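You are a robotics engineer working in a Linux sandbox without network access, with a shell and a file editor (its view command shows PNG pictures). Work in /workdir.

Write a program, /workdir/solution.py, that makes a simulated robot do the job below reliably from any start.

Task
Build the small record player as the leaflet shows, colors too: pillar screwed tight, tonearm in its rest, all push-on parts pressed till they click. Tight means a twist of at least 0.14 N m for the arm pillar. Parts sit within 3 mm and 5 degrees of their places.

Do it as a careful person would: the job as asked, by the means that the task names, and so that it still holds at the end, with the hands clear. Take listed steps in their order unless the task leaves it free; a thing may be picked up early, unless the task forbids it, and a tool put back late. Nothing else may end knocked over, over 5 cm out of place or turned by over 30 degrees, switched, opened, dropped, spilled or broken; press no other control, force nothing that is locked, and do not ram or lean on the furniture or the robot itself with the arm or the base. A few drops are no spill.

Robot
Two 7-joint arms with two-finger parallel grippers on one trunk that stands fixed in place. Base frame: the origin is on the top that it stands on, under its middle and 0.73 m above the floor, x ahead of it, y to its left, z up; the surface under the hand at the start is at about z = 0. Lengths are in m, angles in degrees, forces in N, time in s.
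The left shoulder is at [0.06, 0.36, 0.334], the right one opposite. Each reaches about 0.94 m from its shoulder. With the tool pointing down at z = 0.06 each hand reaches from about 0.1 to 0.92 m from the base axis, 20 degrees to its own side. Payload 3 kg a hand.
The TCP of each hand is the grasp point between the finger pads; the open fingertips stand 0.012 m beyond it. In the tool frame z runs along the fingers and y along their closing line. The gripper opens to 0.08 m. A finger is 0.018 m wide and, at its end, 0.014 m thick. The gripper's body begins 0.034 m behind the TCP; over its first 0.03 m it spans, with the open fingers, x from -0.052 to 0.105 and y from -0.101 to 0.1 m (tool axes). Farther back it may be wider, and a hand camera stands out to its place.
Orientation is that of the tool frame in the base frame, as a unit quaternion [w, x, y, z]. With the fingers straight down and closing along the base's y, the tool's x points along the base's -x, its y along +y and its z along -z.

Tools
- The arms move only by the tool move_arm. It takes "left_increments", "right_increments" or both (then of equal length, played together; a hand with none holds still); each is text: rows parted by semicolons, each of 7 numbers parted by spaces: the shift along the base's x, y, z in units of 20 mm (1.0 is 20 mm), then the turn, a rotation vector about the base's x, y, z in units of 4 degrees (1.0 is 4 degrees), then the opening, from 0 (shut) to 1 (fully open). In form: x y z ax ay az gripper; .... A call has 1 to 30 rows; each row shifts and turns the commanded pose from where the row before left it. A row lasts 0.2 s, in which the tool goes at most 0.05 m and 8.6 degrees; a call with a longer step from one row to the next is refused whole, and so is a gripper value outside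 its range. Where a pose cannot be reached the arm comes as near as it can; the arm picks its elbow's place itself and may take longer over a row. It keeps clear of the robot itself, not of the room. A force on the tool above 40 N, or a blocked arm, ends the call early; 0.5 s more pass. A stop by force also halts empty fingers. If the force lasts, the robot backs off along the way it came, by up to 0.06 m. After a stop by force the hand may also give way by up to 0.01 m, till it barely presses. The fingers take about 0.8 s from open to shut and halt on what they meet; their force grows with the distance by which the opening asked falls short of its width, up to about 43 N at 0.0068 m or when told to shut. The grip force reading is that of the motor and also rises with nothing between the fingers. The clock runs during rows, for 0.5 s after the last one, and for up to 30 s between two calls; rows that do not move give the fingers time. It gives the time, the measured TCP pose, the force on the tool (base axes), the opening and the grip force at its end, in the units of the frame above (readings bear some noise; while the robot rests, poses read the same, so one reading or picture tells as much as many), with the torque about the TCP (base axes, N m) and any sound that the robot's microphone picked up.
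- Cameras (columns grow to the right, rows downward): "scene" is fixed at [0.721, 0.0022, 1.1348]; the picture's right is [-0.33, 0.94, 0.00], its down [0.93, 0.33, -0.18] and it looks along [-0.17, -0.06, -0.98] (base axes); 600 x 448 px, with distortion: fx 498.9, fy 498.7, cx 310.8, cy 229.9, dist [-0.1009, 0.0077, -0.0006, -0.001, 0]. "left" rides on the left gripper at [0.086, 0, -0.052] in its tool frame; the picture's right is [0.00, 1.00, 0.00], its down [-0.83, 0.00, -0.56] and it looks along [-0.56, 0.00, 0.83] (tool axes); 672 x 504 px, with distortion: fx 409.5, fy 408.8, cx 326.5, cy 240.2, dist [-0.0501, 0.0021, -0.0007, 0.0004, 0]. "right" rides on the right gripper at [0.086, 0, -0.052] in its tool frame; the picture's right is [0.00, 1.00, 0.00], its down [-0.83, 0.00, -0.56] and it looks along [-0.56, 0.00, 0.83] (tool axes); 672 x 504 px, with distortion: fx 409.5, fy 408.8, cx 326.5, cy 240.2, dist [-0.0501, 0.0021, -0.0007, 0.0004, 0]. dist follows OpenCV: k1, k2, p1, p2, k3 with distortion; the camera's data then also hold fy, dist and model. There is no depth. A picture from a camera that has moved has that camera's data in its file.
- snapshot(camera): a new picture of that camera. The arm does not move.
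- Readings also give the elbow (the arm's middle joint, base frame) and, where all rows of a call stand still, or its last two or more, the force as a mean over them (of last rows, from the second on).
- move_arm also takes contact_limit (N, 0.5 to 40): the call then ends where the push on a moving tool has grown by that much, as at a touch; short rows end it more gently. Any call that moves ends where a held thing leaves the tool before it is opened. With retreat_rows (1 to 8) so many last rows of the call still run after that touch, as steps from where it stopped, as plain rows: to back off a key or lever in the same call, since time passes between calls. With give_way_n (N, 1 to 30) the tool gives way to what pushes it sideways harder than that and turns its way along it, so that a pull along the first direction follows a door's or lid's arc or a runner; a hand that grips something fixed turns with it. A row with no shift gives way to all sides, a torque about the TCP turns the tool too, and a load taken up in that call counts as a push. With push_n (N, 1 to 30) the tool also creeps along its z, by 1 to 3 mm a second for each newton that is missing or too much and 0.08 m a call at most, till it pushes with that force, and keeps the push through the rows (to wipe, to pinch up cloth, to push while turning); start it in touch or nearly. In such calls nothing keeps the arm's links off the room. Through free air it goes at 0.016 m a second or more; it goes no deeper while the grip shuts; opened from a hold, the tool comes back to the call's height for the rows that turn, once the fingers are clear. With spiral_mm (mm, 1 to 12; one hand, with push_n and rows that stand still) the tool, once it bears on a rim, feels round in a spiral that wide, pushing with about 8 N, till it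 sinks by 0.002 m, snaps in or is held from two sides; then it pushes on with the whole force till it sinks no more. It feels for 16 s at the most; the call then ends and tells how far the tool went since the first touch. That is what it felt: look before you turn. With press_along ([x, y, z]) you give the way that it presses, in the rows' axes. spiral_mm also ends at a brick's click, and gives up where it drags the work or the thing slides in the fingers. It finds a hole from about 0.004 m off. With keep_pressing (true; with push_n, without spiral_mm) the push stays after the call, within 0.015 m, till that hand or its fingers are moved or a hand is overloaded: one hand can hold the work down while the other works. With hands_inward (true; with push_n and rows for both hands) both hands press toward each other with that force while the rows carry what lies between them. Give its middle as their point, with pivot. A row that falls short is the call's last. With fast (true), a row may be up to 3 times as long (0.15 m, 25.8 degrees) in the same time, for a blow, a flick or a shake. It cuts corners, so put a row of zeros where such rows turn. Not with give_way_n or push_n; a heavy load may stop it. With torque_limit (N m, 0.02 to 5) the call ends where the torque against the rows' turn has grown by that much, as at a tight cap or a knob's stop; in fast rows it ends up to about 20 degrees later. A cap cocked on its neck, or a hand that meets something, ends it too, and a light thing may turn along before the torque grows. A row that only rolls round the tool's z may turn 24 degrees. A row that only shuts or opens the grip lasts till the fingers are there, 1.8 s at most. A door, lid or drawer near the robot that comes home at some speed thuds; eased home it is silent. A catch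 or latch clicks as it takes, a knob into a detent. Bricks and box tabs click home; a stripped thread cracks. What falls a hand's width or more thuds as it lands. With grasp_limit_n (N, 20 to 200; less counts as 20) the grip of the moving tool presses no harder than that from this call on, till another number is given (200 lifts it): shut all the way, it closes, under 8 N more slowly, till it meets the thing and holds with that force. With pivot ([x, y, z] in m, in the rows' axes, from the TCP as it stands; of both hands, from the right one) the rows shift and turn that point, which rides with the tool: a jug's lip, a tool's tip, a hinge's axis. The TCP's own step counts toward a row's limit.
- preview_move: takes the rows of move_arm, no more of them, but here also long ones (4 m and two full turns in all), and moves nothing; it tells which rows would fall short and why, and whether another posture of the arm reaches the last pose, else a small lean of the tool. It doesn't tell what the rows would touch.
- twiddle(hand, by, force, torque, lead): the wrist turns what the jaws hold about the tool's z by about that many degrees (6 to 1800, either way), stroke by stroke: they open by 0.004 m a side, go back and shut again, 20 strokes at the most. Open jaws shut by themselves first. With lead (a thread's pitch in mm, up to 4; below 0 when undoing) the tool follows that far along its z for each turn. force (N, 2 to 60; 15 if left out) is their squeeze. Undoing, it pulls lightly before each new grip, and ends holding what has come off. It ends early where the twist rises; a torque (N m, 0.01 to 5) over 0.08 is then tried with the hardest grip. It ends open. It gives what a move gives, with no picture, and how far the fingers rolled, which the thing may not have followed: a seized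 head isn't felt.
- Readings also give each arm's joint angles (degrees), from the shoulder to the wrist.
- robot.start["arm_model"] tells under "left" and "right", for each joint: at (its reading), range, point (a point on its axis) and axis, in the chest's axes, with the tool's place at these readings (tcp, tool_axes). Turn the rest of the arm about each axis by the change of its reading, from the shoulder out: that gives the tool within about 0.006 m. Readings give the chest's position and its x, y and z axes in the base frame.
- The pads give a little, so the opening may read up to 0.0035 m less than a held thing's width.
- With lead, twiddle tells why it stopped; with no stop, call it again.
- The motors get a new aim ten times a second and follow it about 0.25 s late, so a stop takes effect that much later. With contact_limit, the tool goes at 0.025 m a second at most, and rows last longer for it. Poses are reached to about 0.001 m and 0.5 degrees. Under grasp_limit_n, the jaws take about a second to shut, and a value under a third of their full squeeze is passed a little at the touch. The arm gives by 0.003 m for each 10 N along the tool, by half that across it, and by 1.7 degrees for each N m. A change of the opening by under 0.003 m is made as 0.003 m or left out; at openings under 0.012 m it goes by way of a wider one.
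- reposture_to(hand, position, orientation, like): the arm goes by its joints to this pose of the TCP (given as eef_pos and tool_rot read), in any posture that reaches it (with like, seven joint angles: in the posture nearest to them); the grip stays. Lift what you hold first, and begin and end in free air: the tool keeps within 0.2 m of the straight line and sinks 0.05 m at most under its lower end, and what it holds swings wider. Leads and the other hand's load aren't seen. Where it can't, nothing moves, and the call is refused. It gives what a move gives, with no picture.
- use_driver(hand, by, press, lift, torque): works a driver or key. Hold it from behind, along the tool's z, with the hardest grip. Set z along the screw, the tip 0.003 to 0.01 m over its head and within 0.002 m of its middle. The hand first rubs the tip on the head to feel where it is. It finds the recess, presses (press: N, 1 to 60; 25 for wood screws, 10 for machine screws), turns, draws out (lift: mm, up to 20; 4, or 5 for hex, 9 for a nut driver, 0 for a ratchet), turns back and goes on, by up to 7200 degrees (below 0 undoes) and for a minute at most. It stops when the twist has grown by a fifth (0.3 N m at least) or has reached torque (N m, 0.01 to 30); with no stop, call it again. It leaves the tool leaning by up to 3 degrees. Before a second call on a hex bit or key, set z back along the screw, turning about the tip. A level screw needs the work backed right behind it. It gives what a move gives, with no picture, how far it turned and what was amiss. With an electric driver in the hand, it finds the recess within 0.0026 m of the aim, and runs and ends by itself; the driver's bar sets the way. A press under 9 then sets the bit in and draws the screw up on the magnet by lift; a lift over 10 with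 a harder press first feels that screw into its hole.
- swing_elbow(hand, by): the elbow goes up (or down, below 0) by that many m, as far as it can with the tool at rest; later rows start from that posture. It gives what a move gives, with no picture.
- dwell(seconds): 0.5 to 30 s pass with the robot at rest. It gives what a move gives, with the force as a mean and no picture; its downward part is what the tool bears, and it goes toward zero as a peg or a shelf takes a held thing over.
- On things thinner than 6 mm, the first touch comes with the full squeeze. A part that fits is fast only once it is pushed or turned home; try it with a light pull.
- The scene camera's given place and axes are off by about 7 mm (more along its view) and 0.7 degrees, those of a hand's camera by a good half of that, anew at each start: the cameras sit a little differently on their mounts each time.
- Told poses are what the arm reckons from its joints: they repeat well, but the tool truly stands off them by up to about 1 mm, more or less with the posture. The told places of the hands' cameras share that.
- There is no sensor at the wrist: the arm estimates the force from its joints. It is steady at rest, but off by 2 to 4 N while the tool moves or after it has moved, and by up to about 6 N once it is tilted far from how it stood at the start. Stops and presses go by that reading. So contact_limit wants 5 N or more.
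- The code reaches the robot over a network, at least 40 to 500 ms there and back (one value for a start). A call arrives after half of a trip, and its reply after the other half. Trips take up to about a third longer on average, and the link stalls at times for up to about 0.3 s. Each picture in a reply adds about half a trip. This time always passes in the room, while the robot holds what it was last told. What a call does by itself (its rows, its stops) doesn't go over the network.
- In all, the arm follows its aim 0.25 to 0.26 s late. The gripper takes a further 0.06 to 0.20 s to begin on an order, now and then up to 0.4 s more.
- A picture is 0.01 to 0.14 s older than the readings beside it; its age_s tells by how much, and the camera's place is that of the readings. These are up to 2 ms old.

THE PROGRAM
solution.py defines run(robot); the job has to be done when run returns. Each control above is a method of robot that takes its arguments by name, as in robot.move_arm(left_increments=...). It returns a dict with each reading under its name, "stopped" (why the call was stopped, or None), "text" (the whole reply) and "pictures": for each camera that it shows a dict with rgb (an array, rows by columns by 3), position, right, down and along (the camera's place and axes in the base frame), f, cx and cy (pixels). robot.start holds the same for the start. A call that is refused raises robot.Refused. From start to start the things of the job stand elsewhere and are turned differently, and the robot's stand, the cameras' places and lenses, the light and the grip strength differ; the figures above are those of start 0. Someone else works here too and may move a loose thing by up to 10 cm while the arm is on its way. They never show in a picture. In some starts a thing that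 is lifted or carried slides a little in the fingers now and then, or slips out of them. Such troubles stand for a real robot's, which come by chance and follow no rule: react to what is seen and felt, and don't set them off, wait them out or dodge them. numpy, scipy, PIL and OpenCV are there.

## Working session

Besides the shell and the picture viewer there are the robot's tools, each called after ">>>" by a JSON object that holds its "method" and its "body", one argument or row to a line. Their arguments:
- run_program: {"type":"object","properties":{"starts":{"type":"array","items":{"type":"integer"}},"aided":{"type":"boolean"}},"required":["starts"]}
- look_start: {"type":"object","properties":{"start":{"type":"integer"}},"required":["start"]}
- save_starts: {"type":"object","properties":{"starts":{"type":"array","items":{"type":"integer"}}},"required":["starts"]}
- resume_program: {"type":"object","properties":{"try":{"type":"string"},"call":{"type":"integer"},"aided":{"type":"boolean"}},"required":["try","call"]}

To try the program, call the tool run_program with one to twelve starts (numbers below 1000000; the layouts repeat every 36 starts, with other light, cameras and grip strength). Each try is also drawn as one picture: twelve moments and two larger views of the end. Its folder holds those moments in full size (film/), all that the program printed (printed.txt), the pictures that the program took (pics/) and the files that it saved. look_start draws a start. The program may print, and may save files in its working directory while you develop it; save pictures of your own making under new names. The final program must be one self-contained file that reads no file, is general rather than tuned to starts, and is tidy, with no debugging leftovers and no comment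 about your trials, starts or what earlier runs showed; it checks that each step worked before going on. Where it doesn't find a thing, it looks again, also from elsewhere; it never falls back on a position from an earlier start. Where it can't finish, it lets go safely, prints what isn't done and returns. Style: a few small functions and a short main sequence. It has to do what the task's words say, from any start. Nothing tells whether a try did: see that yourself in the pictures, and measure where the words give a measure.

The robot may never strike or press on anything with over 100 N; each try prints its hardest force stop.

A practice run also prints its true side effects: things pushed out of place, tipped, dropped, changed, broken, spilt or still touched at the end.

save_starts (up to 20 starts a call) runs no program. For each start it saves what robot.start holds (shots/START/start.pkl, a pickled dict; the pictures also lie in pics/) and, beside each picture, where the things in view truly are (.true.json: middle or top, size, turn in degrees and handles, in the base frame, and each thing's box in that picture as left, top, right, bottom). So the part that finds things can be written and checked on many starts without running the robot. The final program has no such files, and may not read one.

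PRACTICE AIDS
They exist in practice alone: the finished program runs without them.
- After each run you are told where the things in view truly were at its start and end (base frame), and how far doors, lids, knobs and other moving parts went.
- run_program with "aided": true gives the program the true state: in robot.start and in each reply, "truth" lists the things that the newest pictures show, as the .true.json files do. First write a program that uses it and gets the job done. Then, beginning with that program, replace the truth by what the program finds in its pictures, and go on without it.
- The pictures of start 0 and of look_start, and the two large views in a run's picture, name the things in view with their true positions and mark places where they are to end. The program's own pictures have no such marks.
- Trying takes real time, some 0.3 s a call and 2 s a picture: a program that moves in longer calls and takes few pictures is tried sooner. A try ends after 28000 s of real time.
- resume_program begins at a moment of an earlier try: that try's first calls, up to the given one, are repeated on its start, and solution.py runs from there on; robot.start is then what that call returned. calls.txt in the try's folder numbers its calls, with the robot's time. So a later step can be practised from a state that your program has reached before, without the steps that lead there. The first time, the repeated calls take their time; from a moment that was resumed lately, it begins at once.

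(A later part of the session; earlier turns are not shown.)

```bash
cd /workdir && wc -l src/* && grep leant runs/018_start215/log.txt | cut -c1-600
```

```text
  123 src/a_geometry.py
   75 src/b_kit.py
  179 src/c_vision.py
   46 src/d_terrain.py
  184 src/e_arm.py
  213 src/f_search.py
  128 src/g_bench.py
  152 src/h_plan.py
  246 src/i_skills.py
   94 src/z_debug.py
 1440 total
   #716 l move  p[383.  395.7  61.5] w73.1 F[-0.4  0.2  0.8] Tz-0.05 the left upper arm leant on something, up to 8 N
   #721 l move  p[382.6 395.6 447.6] w56.9 F[-0.7 -0.9  1.4] Tz-0.23 the left upper arm leant on something, up to 5 N
```

```bash
cd /workdir && cat src/a_geometry.py src/b_kit.py
```

```text
"""Builds the small record player of the leaflet.  Lengths are in mm, angles in degrees, poses are 4 x 4 frames."""
import collections
import itertools
import re

import cv2
import numpy as np
from numpy.linalg import inv, norm
from scipy.spatial import ConvexHull
from scipy.spatial.transform import Rotation

cv2.setNumThreads(1)
RANDOM = np.random.default_rng(0)
UP = np.array([0.0, 0.0, 1.0])


# ---------------------------------------------------------------- frames and shapes

def frame(place=(0, 0, 0), turn=(0, 0, 0)):
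    result = np.eye(4)
    result[:3, :3] = cv2.Rodrigues(np.radians(np.array(turn, float)))[0]
    result[:3, 3] = place
    return result


def shift(x=0, y=0, z=0):
    return frame((x, y, z))


def spin(x=0, y=0, z=0):
    return frame(turn=(x, y, z))


def turn_of(pose):
    return np.degrees(cv2.Rodrigues(pose[:3, :3])[0].ravel())


def tilt_of(pose):
    return np.degrees(np.arccos(np.clip(pose[2, 2], -1, 1)))


def apply(pose, points):
    return np.asarray(points, float) @ pose[:3, :3].T + pose[:3, 3]


def unit(vectors):
    return vectors / (norm(vectors, axis=-1, keepdims=True) + 1e-12)


def nudged(pose, step, about):
    """The pose shifted by step[:3] and turned by step[3:] about a point, in base axes."""
    return frame(about + step[:3], step[3:]) @ shift(*-about) @ pose


def lathe(colour, *rings, at=np.eye(4)):
    """A convex round solid from (radius, height) pairs."""
    sides = 4 * int(np.clip(max(r for r, _ in rings) * 0.7, 5, 24))
    angles = np.arange(sides) * 2 * np.pi / sides
    return colour, apply(at, [(r * np.cos(a), r * np.sin(a), z) for r, z in rings for a in angles])


def rod(colour, radius, low, high, at=np.eye(4)):
    return lathe(colour, (radius, low), (radius, high), at=at)


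def spot(colour, radius, height, at=np.eye(4)):
    """A disc drawn on a face: the mouth of a hole, or an inlay."""
    return rod(colour, radius, height - 0.05, height + 0.05, at)


def box(colour, xs, ys, zs, at=np.eye(4)):
    return colour, apply(at, list(itertools.product(xs, ys, zs)))


def thinned(points, cell):
    """Indices of about one point in each cube of that size."""
    return np.unique(np.floor(points / cell) * cell, axis=0, return_index=True)[1]


class Shape:
    """A union of coloured convex solids, with samples of its edges and of its skin.

    A solid without a colour ("") is judged by its edges alone, and one with None only hides what is behind it."""

    def __init__(self, *solids, spacing=2.5):
        self.solids, self.planes, edges, skin, colours = solids, [], [], np.zeros((0, 2, 3)), np.array([], str)
        for colour, corners in solids:
            hull = ConvexHull(corners)
            normals, triangles = hull.equations[:, :3], corners[hull.simplices]
            self.planes.append(np.unique(hull.equations.round(5), axis=0))
            for face, k in np.argwhere(hull.neighbors > np.arange(len(normals))[:, None]):
                one, two = normals[face], normals[hull.neighbors[face, k]]
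                a, b = np.delete(triangles[face], k, axis=0)
                if colour is not None and one @ two < 0.99999 and norm(b - a) > 0.3:
                    count = max(1, round(norm(b - a) / spacing))
                    edges += [(a + (b - a) * (i + 0.5) / count, (b - a) / count, one, two) for i in range(count)]
            areas = norm(np.cross(*(triangles[:, 1:] - triangles[:, :1]).transpose(1, 0, 2)), axis=1)
            faces = RANDOM.choice(len(areas), int(hull.area / spacing ** 2) + 1, p=areas / areas.sum())
            spots = np.einsum("nk,nkd->nd", RANDOM.dirichlet((1, 1, 1), len(faces)), triangles[faces])
            bare = (skin[:, 0] @ self.planes[-1][:, :3].T + self.planes[-1][:, 3]).max(1) > 0.3
            skin = np.vstack([skin[bare], np.stack([spots, normals[faces]], 1)])
            colours = np.r_[colours[bare], [colour or ""] * len(faces)]
        order = RANDOM.permutation(len(skin))
        self.edges, self.skin, self.colours = np.array(edges), skin[order], colours[order]
        self.points = np.vstack([self.edges[:, 0], self.skin[:, 0]])
        self.corners = self.edges[thinned(self.edges[:, 0], spacing * 1.5), 0]
        self.middle = (self.points.min(0) + self.points.max(0)) / 2
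        self.reach = norm(self.points - self.middle, axis=1).max()
        self.centres = np.array([corners.mean(0) for _, corners in solids])
        self.radii = np.array([norm(corners - corners.mean(0), axis=1).max() for _, corners in solids])

    def entry(self, starts, rays):
        """How far along its ray each start enters the shape, in lengths of that ray; infinite where it misses."""
        first = np.full(len(starts), np.inf)
        to_centres = self.centres[:, None] - starts
        passing = (to_centres ** 2).sum(2) - (to_centres * unit(rays)).sum(2) ** 2 < self.radii[:, None] ** 2
        for planes, near in zip(self.planes, passing):
            if near.any():
                rate = rays[near] @ planes[:, :3].T + 1e-9
                crossing = -(starts[near] @ planes[:, :3].T + planes[:, 3] + 0.1) / rate
                enter, leave = np.where(rate < 0, crossing, 0).max(1), np.where(rate > 0, crossing, np.inf).min(1)
                first[near] = np.minimum(first[near], np.where(enter < leave, enter, np.inf))
        return first


# ---------------------------------------------------------------- the kit and the gripper

def pin(radius, low, high, at=np.eye(4)):
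    return lathe("steel", (radius, low), (radius, high - 1), (radius - 0.8, high), at=at)


def tine(side):
    return "black", np.array([(x, side * y, z) for x in (-4.8, 4.8) for y, z in ((4.6, 46), (9.5, 46), (9.5, 56), (7.6, 56), (4.6, 52))])


class Part:
    """A part of the kit.  Its frame has z along its axis, up when built in, and its origin at its foot.

    The first solid is the one to search for.  The waist (width, from, to) is where the fingers hold it to build it in,
    and the girths are where they may take it from the side."""

    def __init__(self, name, seat, waist, *solids, bores=(0, 0), lies=(0, 90, 180), pressed=False, girths=None):
        self.name, self.seat, self.bores, self.lies, self.pressed = name, seat, bores, lies, pressed
        self.waist, self.girths = waist, girths or [waist]
        self.top = max(float(corners[:, 2].max()) for _, corners in solids if norm(corners[:, :2].mean(0)) < 1)
        mouths = [spot("", radius, height) for radius, height in zip(bores, (0, self.top)) if radius]
        self.shape = Shape(*solids, *mouths, spacing=np.clip(max(np.ptp(c, axis=0).max() for _, c in solids) / 16, 1.5, 4))
        self.round = all(norm(corners[:, :2].mean(0)) < 1 for _, corners in solids)
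        self.pose, self.fit, self.clicked, self.built = None, 0, False, False

    @property
    def centre(self):
        return apply(self.pose, self.shape.centres[0])


SPINDLE, MOTOR, IDLER, STUD = shift(0, -72), shift(-54, -100.6), shift(-61.55, -72.1), shift(-55, 56)
SOCKET, WELL, SPEED, VOLUME = shift(20, 56), shift(-40, 125), shift(55, 97), shift(55, 143)
PLINTH = Shape(box("teal", (-100, 100), (-170, 170), (-12, 0)), box(None, (-99, 99), (-169, 169), (-36, -12)),
               spot("", 5.25, 0, SOCKET), spot("", 18.5, 0, WELL), pin(3.9, 0, 62, SPINDLE), pin(2.45, 0, 14, MOTOR),
               pin(2.95, 0, 16, IDLER), pin(3.95, 0, 12, STUD), pin(2.95, 0, 13, SPEED), pin(2.95, 0, 13, VOLUME), spacing=3)
BOARD = Shape(box("board", (-170, 199), (-400, 400), (-45, -36)), spacing=10)
JIG = Shape(box("wood", (-20, 20), (-20, 20), (-14, 0)), spot("", 5.7, 0))
LEAFLET = Shape(box("white", (-4, 0), (-212, 212), (0, 303), spin(y=-30)), spacing=10)

KIT = [
    Part("bearing bush", SPINDLE, (22, 0, 22), rod("white", 11, 0, 22), bores=(4.1, 4.1), lies=(0, 90)),
    Part("motor pulley", MOTOR, (14, 0, 18), rod("brass", 7, 0, 18), bores=(3, 0), pressed=True),
    Part("idler wheel", IDLER, (42, 1, 8.5), rod("red", 21.1, 1, 8.3), rod("steel", 15.8, 0, 9), bores=(3.1, 3.1), lies=(0,)),
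    Part("idler cap", IDLER @ shift(z=9), (16, 0, 10), rod("yellow", 8, 0, 10), bores=(3.3, 0), pressed=True),
    Part("platter", SPINDLE @ shift(z=4), (38.5, 23, 43), rod("black", 85, 21, 22.5), rod("", 87.6, 0, 21.5),
         lathe("", (18.6, 22), (18.6, 42.5), (17.2, 44.2)), spot("steel", 17, 44.2), bores=(0, 4.1), lies=(0,)),
    Part("record weight", SPINDLE @ shift(z=48), (46, 0, 18), rod("brass", 23, 0, 18), bores=(4.1, 4.1), lies=(0, 90)),
    Part("arm rest", SOCKET @ shift(z=-12), (19, 38, 56), rod("black", 7.9, 12, 46), lathe("black", (4, 0), (4.9, 1), (4.9, 12)),
         tine(1), tine(-1), lies=(0, 90), pressed=True, girths=[(16, 14, 45), (9.8, 1, 12)]),
    Part("arm pillar", STUD, (26, 0, 30), rod("black", 12.9, 0, 30), pin(2.45, 30, 55.3), bores=(4.6, 0), lies=(0, 90),
         pressed=True, girths=[(26, 0, 30), (4.9, 31, 55)]),
    Part("tonearm", STUD @ shift(z=30), (20, 0, 16), box("red", (102, 128), (-7.5, 7.5), (0, 13)), rod("steel", 10, 0, 16),
         rod("steel", 3.9, 9, 102, shift(z=8) @ spin(y=90)), box("steel", (-42.5, -7), (-6, 6), (0, 6)), pin(2.9, 6, 21, shift(-32)),
         bores=(2.7, 2.7), lies=(0,)),
    Part("counterweight", STUD @ shift(-32, 0, 36), (18.5, 0, 13), rod("steel", 9.2, 0, 13), bores=(3.3, 3.3), lies=(0, 90)),
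    Part("pivot cap", STUD @ shift(z=46), (16, 0, 13), rod("blue", 7.9, 0, 13), bores=(3, 0), pressed=True),
    Part("speaker", WELL @ shift(z=-14), (50, 14, 26), rod("", 25, 14, 25.5), rod("", 17.8, 0, 14), spot("black", 22.9, 25.5),
         lies=(0, 62, 180)),
    Part("orange knob", VOLUME, (24, 0, 20), rod("orange", 11.7, 0, 20), bores=(3.3, 0), pressed=True),
    Part("white knob", SPEED, (24, 0, 20), rod("white", 11.7, 0, 20), bores=(3.3, 0), pressed=True),
    Part("grille", WELL, (58, 0, 18), rod("cream", 29, 0, 18), spot("", 22.85, 18), spot("", 3.15, 18), spot("", 25.5, 0), pressed=True),
]

MOUNT = frame((86.4, 0, -52)) @ spin(y=-34.2) @ spin(z=90)
FINGER = Shape(box("", (-9.4, 9.4), (0, 14), (-6, 9.5)), box("", (-7, 7), (0, 14), (9.5, 12)),
               ("", np.array([(x, y, z) for x in (-10, 10) for y, z in ((8, -6), (14, -6), (18, -34), (27, -34))], float)), spacing=3)
HAND = Shape(("", np.array([(x * wide, y, z) for x in (-1, 1) for y in (-102, 102) for wide, z in ((21, -34), (28, -100))], float)),
             box("", (-53, -20), (-19, 19), (-90, -47)), box("", (20, 85), (-14, 14), (-90, -60)),
             box("", (-15, 15), (-15, 15), (-32, -2), MOUNT), rod("", 48, -170, -103), box("", (-25, 25), (0, 95), (-150, -108)))


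def fingers(tool, opening):
    return [(FINGER, tool @ spin(z=side) @ shift(y=opening / 2)) for side in (0, 180)]
```

```bash
cd /workdir && cat src/c_vision.py src/d_terrain.py src/e_arm.py
```

```text
# ---------------------------------------------------------------- pictures

# Each material from shade to glare, as log(red / green), log(blue / green) and log brightness against the board,
# and how much it spreads about that line.
PALETTE = {
    "board": (0.025, [(0.18, -0.27, -2.4), (0.18, -0.22, -1), (0.16, -0.18, 0), (0.13, -0.15, 0.3)]),
    "wood": (0.04, [(0.25, -0.5, -1.5), (0.22, -0.41, 0.1), (0.1, -0.3, 0.4), (0.06, -0.22, 0.48)]),
    "mat": (0.035, [(-0.3, -0.16, -1.6), (-0.31, -0.11, -0.1), (-0.19, -0.08, 0.15)]),
    "teal": (0.04, [(-0.38, -0.12, -1.6), (-0.38, -0.04, 0.2), (-0.2, 0, 0.55), (-0.08, 0, 0.6)]),
    "black": (0.045, [(0.07, -0.12, -2.6), (0.08, -0.05, -1.2), (0.01, 0, -0.9), (0, 0, -0.4)]),
    "white": (0.035, [(0.06, -0.12, -0.7), (0.03, -0.07, 0), (0, 0, 0.7)]),
    "cream": (0.033, [(0.06, -0.18, -0.8), (0.025, -0.13, -0.1), (0, -0.11, 0.5), (0, -0.03, 0.62)]),
    "steel": (0.04, [(0.08, -0.12, -1.6), (0.01, -0.02, -0.7), (0, 0, 0.7)]),
    "yellow": (0.08, [(0.25, -1.25, -1.8), (0.12, -1.1, -0.1), (0.02, -0.75, 0.33), (-0.01, -0.2, 0.52)]),
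    "brass": (0.08, [(0.38, -1.0, -1.8), (0.22, -0.75, -0.3), (0.15, -0.62, 0.2), (0, -0.3, 0.45), (0, 0, 0.6)]),
    "orange": (0.09, [(0.68, -1.0, -2), (0.63, -0.85, -0.1), (0.35, -0.45, 0.25)]),
    "red": (0.11, [(1.15, -0.15, -2.2), (0.9, -0.15, -0.6), (0.6, -0.1, 0), (0.3, -0.03, 0.35)]),
    "blue": (0.08, [(-0.12, 0.28, -2), (-0.36, 0.48, -0.25), (-0.12, 0.27, 0.3)]),
}
NAMES, GROUNDS = list(PALETTE), 4
TONES = np.arange(-0.7, 1.5, 0.02), np.arange(-1.6, 0.7, 0.02), np.arange(-3, 1, 0.2)


def palette_table():
    """For each tone, how well it stands for each material rather than for any other."""
    likeness = []
    for spread, line in PALETTE.values():
        stops = np.vstack([np.linspace(a, b, 8) for a, b in zip(line, line[1:])])
        bells = [np.exp(-0.5 * ((tones - stops[:, k, None]) / width) ** 2) for k, (tones, width) in enumerate(zip(TONES, (spread, spread, 0.2)))]
        likeness.append(np.max([np.einsum("i,j,k", *bell).astype(np.float32) for bell in zip(*bells)], 0) * 0.04 / spread)
    likeness = np.stack(likeness, -1)
    return likeness / (likeness[..., :GROUNDS].sum(-1) + likeness[..., GROUNDS:].max(-1) + 0.003)[..., None]


MATERIALS = palette_table()


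def sample(image, pixels):
    flat = pixels.reshape(-1, 2).astype(np.float32)
    rows = np.vstack([flat, np.zeros((1000 - len(flat) % 1000, 2), np.float32)]).reshape(-1, 1000, 2)
    values = cv2.remap(image, rows, None, cv2.INTER_LINEAR)
    return values.reshape(-1, *image.shape[2:])[:len(flat)].reshape(pixels.shape[:-1] + image.shape[2:])


class View:
    """One picture of a hand's camera, with its edge and colour maps."""

    def __init__(self, picture, lens, opening):
        self.lens, self.opening, self.picture = lens, opening, picture
        self.told = np.eye(4)
        self.told[:3, :3] = Rotation.from_matrix(np.transpose([picture[k] for k in ("right", "down", "along")])).as_matrix()
        self.told[:3, 3] = np.array(picture["position"]) * 1000
        self.tool = self.told @ inv(MOUNT)
        self.size = np.array(picture["rgb"].shape[1::-1])
        rgb = cv2.GaussianBlur(picture["rgb"].astype(np.float32), (0, 0), 0.8)
        self.tones = np.log(rgb + 4) @ np.float32([[1, 0, 1 / 3], [-1, -1, 1 / 3], [0, 1, 1 / 3]])
        root = np.log(rgb + 40)
        mixed = root - 0.6 * root.mean(2, keepdims=True)
        across, down = (cv2.Scharr(mixed, -1, *order) / 32 for order in ((1, 0), (0, 1)))
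        self.edges = np.dstack([(across ** 2 + down ** 2).sum(2), (across ** 2 - down ** 2).sum(2),
                                2 * (across * down).sum(2)])
        self.grain = 3 * float(np.median(self.edges[..., 0])) + 0.006 ** 2
        self.fingers = [(shape, pose, self.frame_of(apply(pose, shape.corners))) for shape, pose in fingers(self.tool, opening)]

    def frame_of(self, points):
        pixels = self.project(points)
        return pixels.min(0) - 25, pixels.max(0) + 25

    @property
    def camera(self):
        return self.told @ self.lens.error

    def project(self, points):
        """Pixels of points; those out of the picture get a place far outside it."""
        local = apply(inv(self.camera), points)
        x, y = (np.clip(local[..., k] / np.maximum(local[..., 2], 1), -1.5, 1.5) for k in (0, 1))
        k1, k2, p1, p2, k3 = self.picture["dist"]
        r2 = x * x + y * y
        scale = 1 + r2 * (k1 + r2 * (k2 + r2 * k3))
        return np.stack([self.picture["cx"] + self.picture["f"] * (x * scale + 2 * p1 * x * y + p2 * (r2 + 2 * x * x)),
                         self.picture["cy"] + self.picture["fy"] * (y * scale + 2 * p2 * x * y + p1 * (r2 + 2 * y * y))], -1)

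    def drift(self, point, steps):
        """How far in the picture these steps move what is near the point."""
        return (self.project(point + steps) - self.project(point))[:, None]

    def materials(self, tones, which):
        index = [np.clip(np.rint((tones[..., k] - self.lens.cast[k] - axis[0]) / (axis[1] - axis[0])).astype(int), 0, len(axis) - 1)
                 for k, axis in enumerate(TONES)]
        return MATERIALS[(*index, which)]

    def along(self, edges, normal):
        """How purely (-1 to 1) and how strongly samples of the edge map run square to these normals."""
        nx, ny = normal[..., 0], normal[..., 1]
        aligned = edges[..., 1] * (nx * nx - ny * ny) + edges[..., 2] * 2 * nx * ny
        return aligned / (edges[..., 0] + self.grain), np.sqrt(np.maximum(aligned, 0))

    def tones_at(self, points):
        return sample(self.tones, self.project(points))

    def shows(self, points, things):
        """Which points are in the picture, and not behind a finger or one of the (shape, pose) things."""
        pixels = self.project(points)
        seen = ((pixels > 4) & (pixels < self.size - 5)).all(-1)
        near = [(shape, pose) for shape, pose, (low, high) in self.fingers if ((pixels > low) & (pixels < high)).all(-1).any()]
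        for shape, pose in [*things, *near]:
            local = apply(inv(pose), np.vstack([points[seen], self.camera[:3, 3]]))
            seen[seen] = shape.entry(local[:-1], local[-1] - local[:-1]) > 1
        return seen


class Outline:
    """The edges of a shape that a view shows."""

    def __init__(self, shape, pose, view, things):
        point, along, one, two = shape.edges.transpose(1, 0, 2)
        sight = unit(apply(inv(pose), view.camera[:3, 3]) - point)
        first, second = (sight * one).sum(1), (sight * two).sum(1)
        drawn = np.where((one * two).sum(1) < 0.8, np.maximum(first, second) > 0, first * second < 0)
        points, along = apply(pose, point[drawn]), along[drawn] @ pose[:3, :3].T
        seen = view.shows(points, [(shape, pose), *things])
        self.view, self.points = view, points[seen]
        self.pixels, ahead = view.project(np.stack([self.points, self.points + along[seen]]))
        self.tangent = ahead - self.pixels
        self.weight = np.minimum(norm(self.tangent, axis=1), 8) * np.where((first * second < 0)[drawn][seen], 1, 0.6)
        self.normal = unit(self.tangent[:, ::-1] * (1, -1))

    def slopes(self, about, axes=np.eye(3)):
        """Pixels moved across each edge for a mm of shift or a degree of turn of the shape about a point."""
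        gain = ((self.view.project(self.points[:, None] + np.eye(3) * 0.1) - self.pixels[:, None]) * self.normal[:, None]).sum(2) * 10
        return np.hstack([gain @ axes, np.radians(np.cross(self.points - about, gain)) @ axes])

    def misses(self, window):
        """How far the nearest clear edge of the picture lies from each sample, and how much that counts."""
        offsets = np.arange(-int(2.5 * window) - 1, int(2.5 * window) + 1.1, 0.5)
        line = self.pixels[:, None] + offsets[:, None] * self.normal[:, None]
        edges = sum(sample(self.view.edges, line + k * self.tangent[:, None]) for k in (-0.33, 0, 0.33)) / 3
        match, strength = self.view.along(edges, self.normal[:, None])
        before, peak, after = strength[:, :-2], strength[:, 1:-1], strength[:, 2:]
        merit = (peak >= before) * (peak > after) * np.maximum(match[:, 1:-1], 0) * peak ** 0.3
        rows, best = np.arange(len(peak)), (merit * np.exp(-0.5 * (offsets[1:-1] / window) ** 2)).argmax(1)
        a, b, c = before[rows, best], peak[rows, best], after[rows, best]
        miss = offsets[best + 1] + np.clip(0.25 * (a - c) / (a - 2 * b + c - 1e-9), -0.3, 0.3)
        clear = (merit[rows, best] > 0) * match[rows, best + 1] ** 2
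        return miss, self.weight / 8 * clear / (1 + (miss / window) ** 2) ** 2


class Lens:
    """What is learned about one hand's camera: the error of its mounting and its colour cast."""

    def __init__(self):
        self.error, self.cast = np.eye(4), np.array([0, 0, 4.95])


def refine(shape, pose, views, things, loose, windows=(3, 2, 1.5, 1.2), lenses=(), axes=np.eye(3)):
    """The pose that lays the shape's edges on those of the pictures; loose is how far it may be off, per axis.

    Each picture's told place may be a little off, and so may the mountings of the given lenses."""
    loose = np.r_[loose, [0.35] * 3 * len(views), [3, 3, 5, 0.5, 0.5, 0.5] * len(lenses)]
    total, first_lens = np.zeros(len(loose)), 6 + 3 * len(views)
    for window in windows:
        system, pull, about = np.diag(loose ** -2), -total / loose ** 2, apply(pose, shape.middle)
        for k, view in enumerate(views):
            own = slice(6 + 3 * k, 9 + 3 * k)
            outline = Outline(shape, shift(*axes @ total[own]) @ pose, view, things)
            (miss, weight), slopes = outline.misses(window), np.zeros((len(outline.points), len(loose)))
            slopes[:, :6] = outline.slopes(about, axes)
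            slopes[:, own] = slopes[:, :3]
            if lenses:
                start = first_lens + 6 * lenses.index(view.lens)
                slopes[:, start:start + 6] = -outline.slopes(view.camera[:3, 3], view.camera[:3, :3])
            system, pull = system + 4 * slopes.T @ (slopes * weight[:, None]), pull + 4 * slopes.T @ (weight * miss)
        step = np.linalg.solve(system, pull)
        pose, total = nudged(pose, np.r_[axes @ step[:3], axes @ step[3:6]], about), total + step
        for lens, change in zip(lenses, step[first_lens:].reshape(-1, 2, 3)):
            lens.error = lens.error @ frame(*change)
    return pose


# ---------------------------------------------------------------- what the hands must keep off

CELL = 2
GRID = np.dstack(np.meshgrid(np.arange(0, 900, CELL), np.arange(-800, 800, CELL), indexing="ij")).astype(float)
MARGINS = np.array([0, 2, 4, 8, 14, 24])


def cells(points):
    index = np.rint((points[..., :2] - GRID[0, 0]) / CELL).astype(int)
    return tuple(np.clip(index[..., k], 0, GRID.shape[k] - 1) for k in (0, 1))


def disc(radius):
    return cv2.getStructuringElement(cv2.MORPH_ELLIPSE, (2 * radius + 1,) * 2)


def relief(things):
    """The height map of (shape, pose) things that stand on the table."""
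    heights = np.zeros(GRID.shape[:2], np.float32)
    for shape, pose in things:
        window = tuple(slice(index.min(), index.max() + 1) for index in cells(apply(pose, shape.points)))
        starts = apply(inv(pose), np.insert(GRID[window].reshape(-1, 2), 2, 1000, axis=1))
        tops = 1000 - shape.entry(starts, np.broadcast_to(-pose[2, :3], starts.shape))
        heights[window] = np.maximum(heights[window], tops.reshape(heights[window].shape))
    return heights


class Terrain:
    """A height map, widened by each of the margins."""

    BODY = HAND.points[thinned(HAND.points, np.where(HAND.points[:, 2:] > -36, 4, 9))]
    TIP = FINGER.points[thinned(FINGER.points, 3)]

    def __init__(self, heights):
        self.levels = np.dstack([cv2.dilate(heights, disc(margin // CELL)) for margin in MARGINS])

    def room(self, points, rise=1.0):
        """The widest margin that is free beside all the points, and rise times as far under them; -2 if none is."""
        free = (points[..., 2:] - self.levels[cells(points)] > 1.3 + rise * MARGINS).all(-2)
        return np.r_[-2, MARGINS][free.sum(-1)]

    def hand_room(self, tool, opening, rise=0.0):
        tips = self.room(apply(tool, np.vstack([(self.TIP + (0, opening / 2, 0)) * (1, side, 1) for side in (1, -1)])), rise)
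        return tips if tips < 0 else min(tips, self.room(apply(tool, self.BODY)) - 2)


# ---------------------------------------------------------------- arms

DOWN = spin(y=180)
BALL = unit(np.array([way for way in itertools.product((-1, 0, 1), (-1, 0, 1), (-1, 0)) if any(way)], float))


class Trouble(Exception):
    """A step did not work out."""


def aim(place, yaw=0, tilt=0):
    return shift(*place) @ spin(z=yaw) @ DOWN @ spin(y=tilt)


class Arm:
    """One arm: its kinematics, its moves and its camera."""

    def __init__(self, robot, name):
        self.robot, self.name, self.lens = robot, name, Lens()
        self.side = 1 if name == "left" else -1
        model = robot.start["arm_model"][name]
        chest = np.array(robot.start["chest position"]) * 1000
        self.zero, self.limits = np.array(model["at"]), np.array(model["range"])
        self.axes, self.anchors = unit(np.array(model["axis"])), np.array(model["point"]) * 1000 + chest
        self.home = shift(*(np.array(model["tcp"]) * 1000 + chest))
        self.home[:3, :3] = Rotation.from_matrix(np.transpose(model["tool_axes"])).as_matrix()
        self.twists = np.zeros((7, 4, 4))
        self.twists[:, :3, :3], self.twists[:, :3, 3] = np.cross(np.eye(3), self.axes[:, None]), np.cross(self.anchors, self.axes)
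        self.clicks = 0
        self.read(robot.start)
        self.grip, self.load = self.opening, np.zeros((0, 3))

    def read(self, reply):
        self.reply = reply
        self.tool = shift(*np.array(reply[self.name + "_eef_pos"]) * 1000)
        self.tool[:3, :3] = Rotation.from_quat(reply[self.name + "_tool_rot"], scalar_first=True).as_matrix()
        self.joints = np.array(reply[self.name + "_joint angles"])
        self.opening = reply[self.name + "_gripper_width"] * 1000
        self.force = np.array(reply[self.name + "_wrist_force"])
        self.clicks += bool(re.search("heard:.*(snap|click)", reply["text"]))
        return reply["stopped"]

    @property
    def span(self):
        return self.opening if len(self.load) else self.grip

    def chain(self, joints):
        """The tool's pose, and the axis and a point of each joint, at these joint angles."""
        angles = np.radians(joints - self.zero)[:, None, None]
        steps = np.eye(4) + np.sin(angles) * self.twists + (1 - np.cos(angles)) * (self.twists @ self.twists)
        links = np.array(list(itertools.accumulate(steps, np.matmul)))[:, :3]
        turned = links[..., :3] @ np.dstack([self.axes, self.anchors])
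        return np.vstack([links[-1] @ self.home, (0, 0, 0, 1)]), turned[..., 0], turned[..., 1] + links[..., 3]

    def posture(self, pose, liked):
        """Joint angles near the liked ones that reach the pose well inside their ranges, or None."""
        joints, keep, middle = liked, np.array([1, 0.1, 4, 0.1, 1, 0.5, 0.01]) * 1e-4, self.limits[6].mean()
        for _ in range(20):
            tool, axes, anchors = self.chain(joints)
            error = np.r_[(pose - tool)[:3, 3] / 6, turn_of(pose @ inv(tool))]
            slopes = np.hstack([np.radians(np.cross(axes, tool[:3, 3] - anchors)) / 6, axes])
            step = np.linalg.solve(slopes @ slopes.T + np.diag(2 * keep + 1e-4 * norm(error)), slopes @ error + keep * (liked - joints))
            joints = joints + step * 40 / max(40, norm(step))
            if norm(step) < 1.5 and norm(error) < 0.5:
                joints[6] = (joints[6] - middle + 180) % 360 - 180 + middle
                return joints if self.slack(joints) > 0 else None

    def slack(self, joints):
        """How many degrees the joints have to spare."""
        return min((joints - self.limits[:, 0] - (10, 10, 10, 34, 10, 8, 10)).min(), (self.limits[:, 1] - joints - (10, 10, 10, 3, 10, 10, 10)).min())

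    def column(self, pose, joints):
        """The (pose, joint angles) that the tool passes as it rises from the pose, for as long as it can."""
        while joints is not None and pose[2, 3] < 500:
            yield pose, joints
            pose, last = shift(z=20) @ pose, joints
            joints = self.posture(pose, last)
            joints = None if joints is None or np.abs(joints - last).max() > 25 else joints

    def heading(self, place):
        return np.degrees(np.arctan2(*(place[:2] - self.anchors[0, :2])[::-1]))

    def reaching(self, pose, terrain, rise=0, spare=0):
        """Joint angles, with the elbow up, in which the tool is at the pose and can rise from it; or None."""
        heading = self.heading(pose[:3, 3]) * self.axes[0, 2]
        for wrist in (0, 110, -110):
            joints = self.posture(pose, np.array([heading, 20, 0, 110, wrist, 45, self.limits[6].mean() - wrist]))
            way = list(itertools.islice(self.column(pose, joints), int(np.ceil(rise / 20)) + 1))
            if len(way) >= rise / 20 + 1 and min(self.slack(passed) for _, passed in way) > spare and self.link_room(joints, terrain) >= 8 + spare:
                return joints

    def link_room(self, joints, terrain):
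        tool, axes, (_, shoulder, _, elbow, _, wrist, _) = self.chain(joints)
        limbs = np.vstack([np.linspace(shoulder, elbow, 6)[2:], np.linspace(elbow, wrist, 8)[:-1]])
        side_bar = np.linspace(wrist, elbow, 8)[1:4] - 80 * self.side * axes[5]
        knuckles = np.vstack([np.linspace(wrist - 75 * axes[5], wrist + 75 * axes[5], 4), side_bar, apply(tool, (0, 0, -207))])
        return terrain.room(np.vstack([*(limbs[:, None] + 70 * BALL), *(knuckles[:, None] + 52 * BALL)]))

    def rows(self, poses, wait, pace):
        """The rows of move_arm that lead through these poses and then stand still for a while."""
        rows, last = [], self.tool
        for pose in poses:
            step = np.r_[(pose - last)[:3, 3] / 20, turn_of(pose @ inv(last)) / 4]
            count = int(max(1, np.ceil(norm(step[:3]) * 20 / pace), np.ceil(norm(step[3:]) / 2)))
            rows, last = rows + [step / count] * count, pose
        return [" ".join("%.4f" % v for v in (*row, np.clip(self.grip / 80, 0, 1))) for row in rows + [np.zeros(6)] * wait]

    def move(self, *poses, grip=None, wait=0, pace=40, **options):
        """Goes through the poses, at most so many mm a row; returns why it was stopped, if it was."""
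        self.grip = self.grip if grip is None else grip
        rows = self.rows(poses, wait, pace)
        for start in range(0, len(rows), 30):
            if self.read(self.robot.move_arm(**{self.name + "_increments": ";".join(rows[start:start + 30])}, **options)):
                return self.reply["stopped"]

    def off(self, pose):
        return norm((self.tool - pose)[:3, 3]) + norm(turn_of(self.tool @ inv(pose)))

    def legs(self, start, end):
        """Splits a swing into legs so straight that the robot takes each as it is, rather than a way of its own."""
        places = np.array([self.chain(joints)[0][:3, 3] for joints in np.linspace(start, end, 9)])
        if norm(places - np.linspace(*places[::8], 9), axis=1).max() < 90 and places[:, 2].min() > places[::8, 2].min() - 25:
            return [(start, end)]
        return self.legs(start, (start + end) / 2) + self.legs((start + end) / 2, end)

    def swing(self, start, end, pose):
        try:
            return self.read(self.robot.reposture_to(hand=self.name, position=list(pose[:3, 3] / 1000), like=list(end), orientation=list(
                Rotation.from_matrix(pose[:3, :3]).as_quat(scalar_first=True))))
        except self.robot.Refused:
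            return self.move(*(self.chain(joints)[0] for joints in np.linspace(start, end, 16)[1:-1]), pose)

    def swing_is_free(self, start, end, terrain, margin):
        for joints in np.linspace(start, end, int(np.abs(end - start)[:6].max() / 2 + abs(end - start)[6] / 10) + 2):
            tool = self.chain(joints)[0]
            if min(terrain.hand_room(tool, self.span, 1), terrain.room(apply(tool, self.load)), self.link_room(joints, terrain)) < margin:
                return False
        return True

    def travel(self, goal, terrain, above=0):
        """Rises, swings over by the joints, if need be by way of a raised posture, and comes down over the goal.

        It stops so far above the goal, or higher if the hand might touch something there."""
        above = next(up for up in itertools.count(above, 10) if terrain.hand_room(shift(z=up) @ goal, self.span) >= 0)
        starts = list(self.column(self.tool, self.joints))
        ends = [end for end in self.column(goal, self.reaching(goal, terrain, above)) if end[0][2, 3] >= goal[2, 3] + above - 0.01]
        for detour, margin, height in itertools.product((False, True), (12, 6), range(0, 480, 20)) if ends else ():
            (lift, start), (over, end) = (min(column, key=lambda pair: abs(pair[0][2, 3] - height)) for column in (starts, ends))
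            raised = np.array([self.heading((lift + over)[:3, 3] / 2) * self.axes[0, 2], 10, 0, 95, 0, 75, end[6]])
            swings = [(start, raised), (raised, end)] if detour else [(start, end)]
            if height > min(starts[0][0][2, 3], ends[0][0][2, 3]) - 20 and all(self.swing_is_free(*swing, terrain, margin) for swing in swings):
                break
        else:
            raise Trouble("there is no free way for the %s arm" % self.name)
        if lift is not starts[0][0] or abs(self.span - self.opening) > 4:
            self.check(self.move(lift, pace=20), lift)
        for before, after in (leg for swing in swings for leg in self.legs(*swing)):
            pose = over if after is end else self.chain(after)[0]
            self.check(self.swing(before, after, pose), pose)
        if self.off(shift(z=above) @ goal) > 3:
            self.check(self.move(shift(z=above) @ goal, pace=20, wait=1), shift(z=above) @ goal)

    def check(self, stopped, pose):
        if stopped or self.off(pose) > 12:
            raise Trouble("the %s arm did not get where it was sent: %s" % (self.name, stopped))

    def look(self):
        return View(self.robot.snapshot(camera=self.name)["pictures"][self.name], self.lens, self.opening)

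    def tour(self, place, terrain, tilts=(0, 0, 0, 0)):
        """Pictures from four sides, with the tool as near to the place and as upright as it can be."""
        views, heading = [], self.heading(place)
        turns = (90, 0, -90, -180) if self.joints[6] * self.side < self.limits[6].mean() * self.side else (-180, -90, 0, 90)
        self.grip = 80
        for turn, tilt in zip(turns, tilts):
            for up, lean in sorted(itertools.product(range(0, 161, 20), range(-36, 37, 12)), key=lambda way: way[0] + 2 * abs(way[1])):
                pose = shift(*place) @ spin(z=heading) @ spin(y=lean) @ aim(UP * (up + 2 * tilt), self.side * turn, tilt)
                if terrain.hand_room(pose, 80, 1) >= 12 and self.reaching(pose, terrain, 20, 2) is not None:
                    self.travel(pose, terrain)
                    views.append(self.look())
                    break
        return views
```

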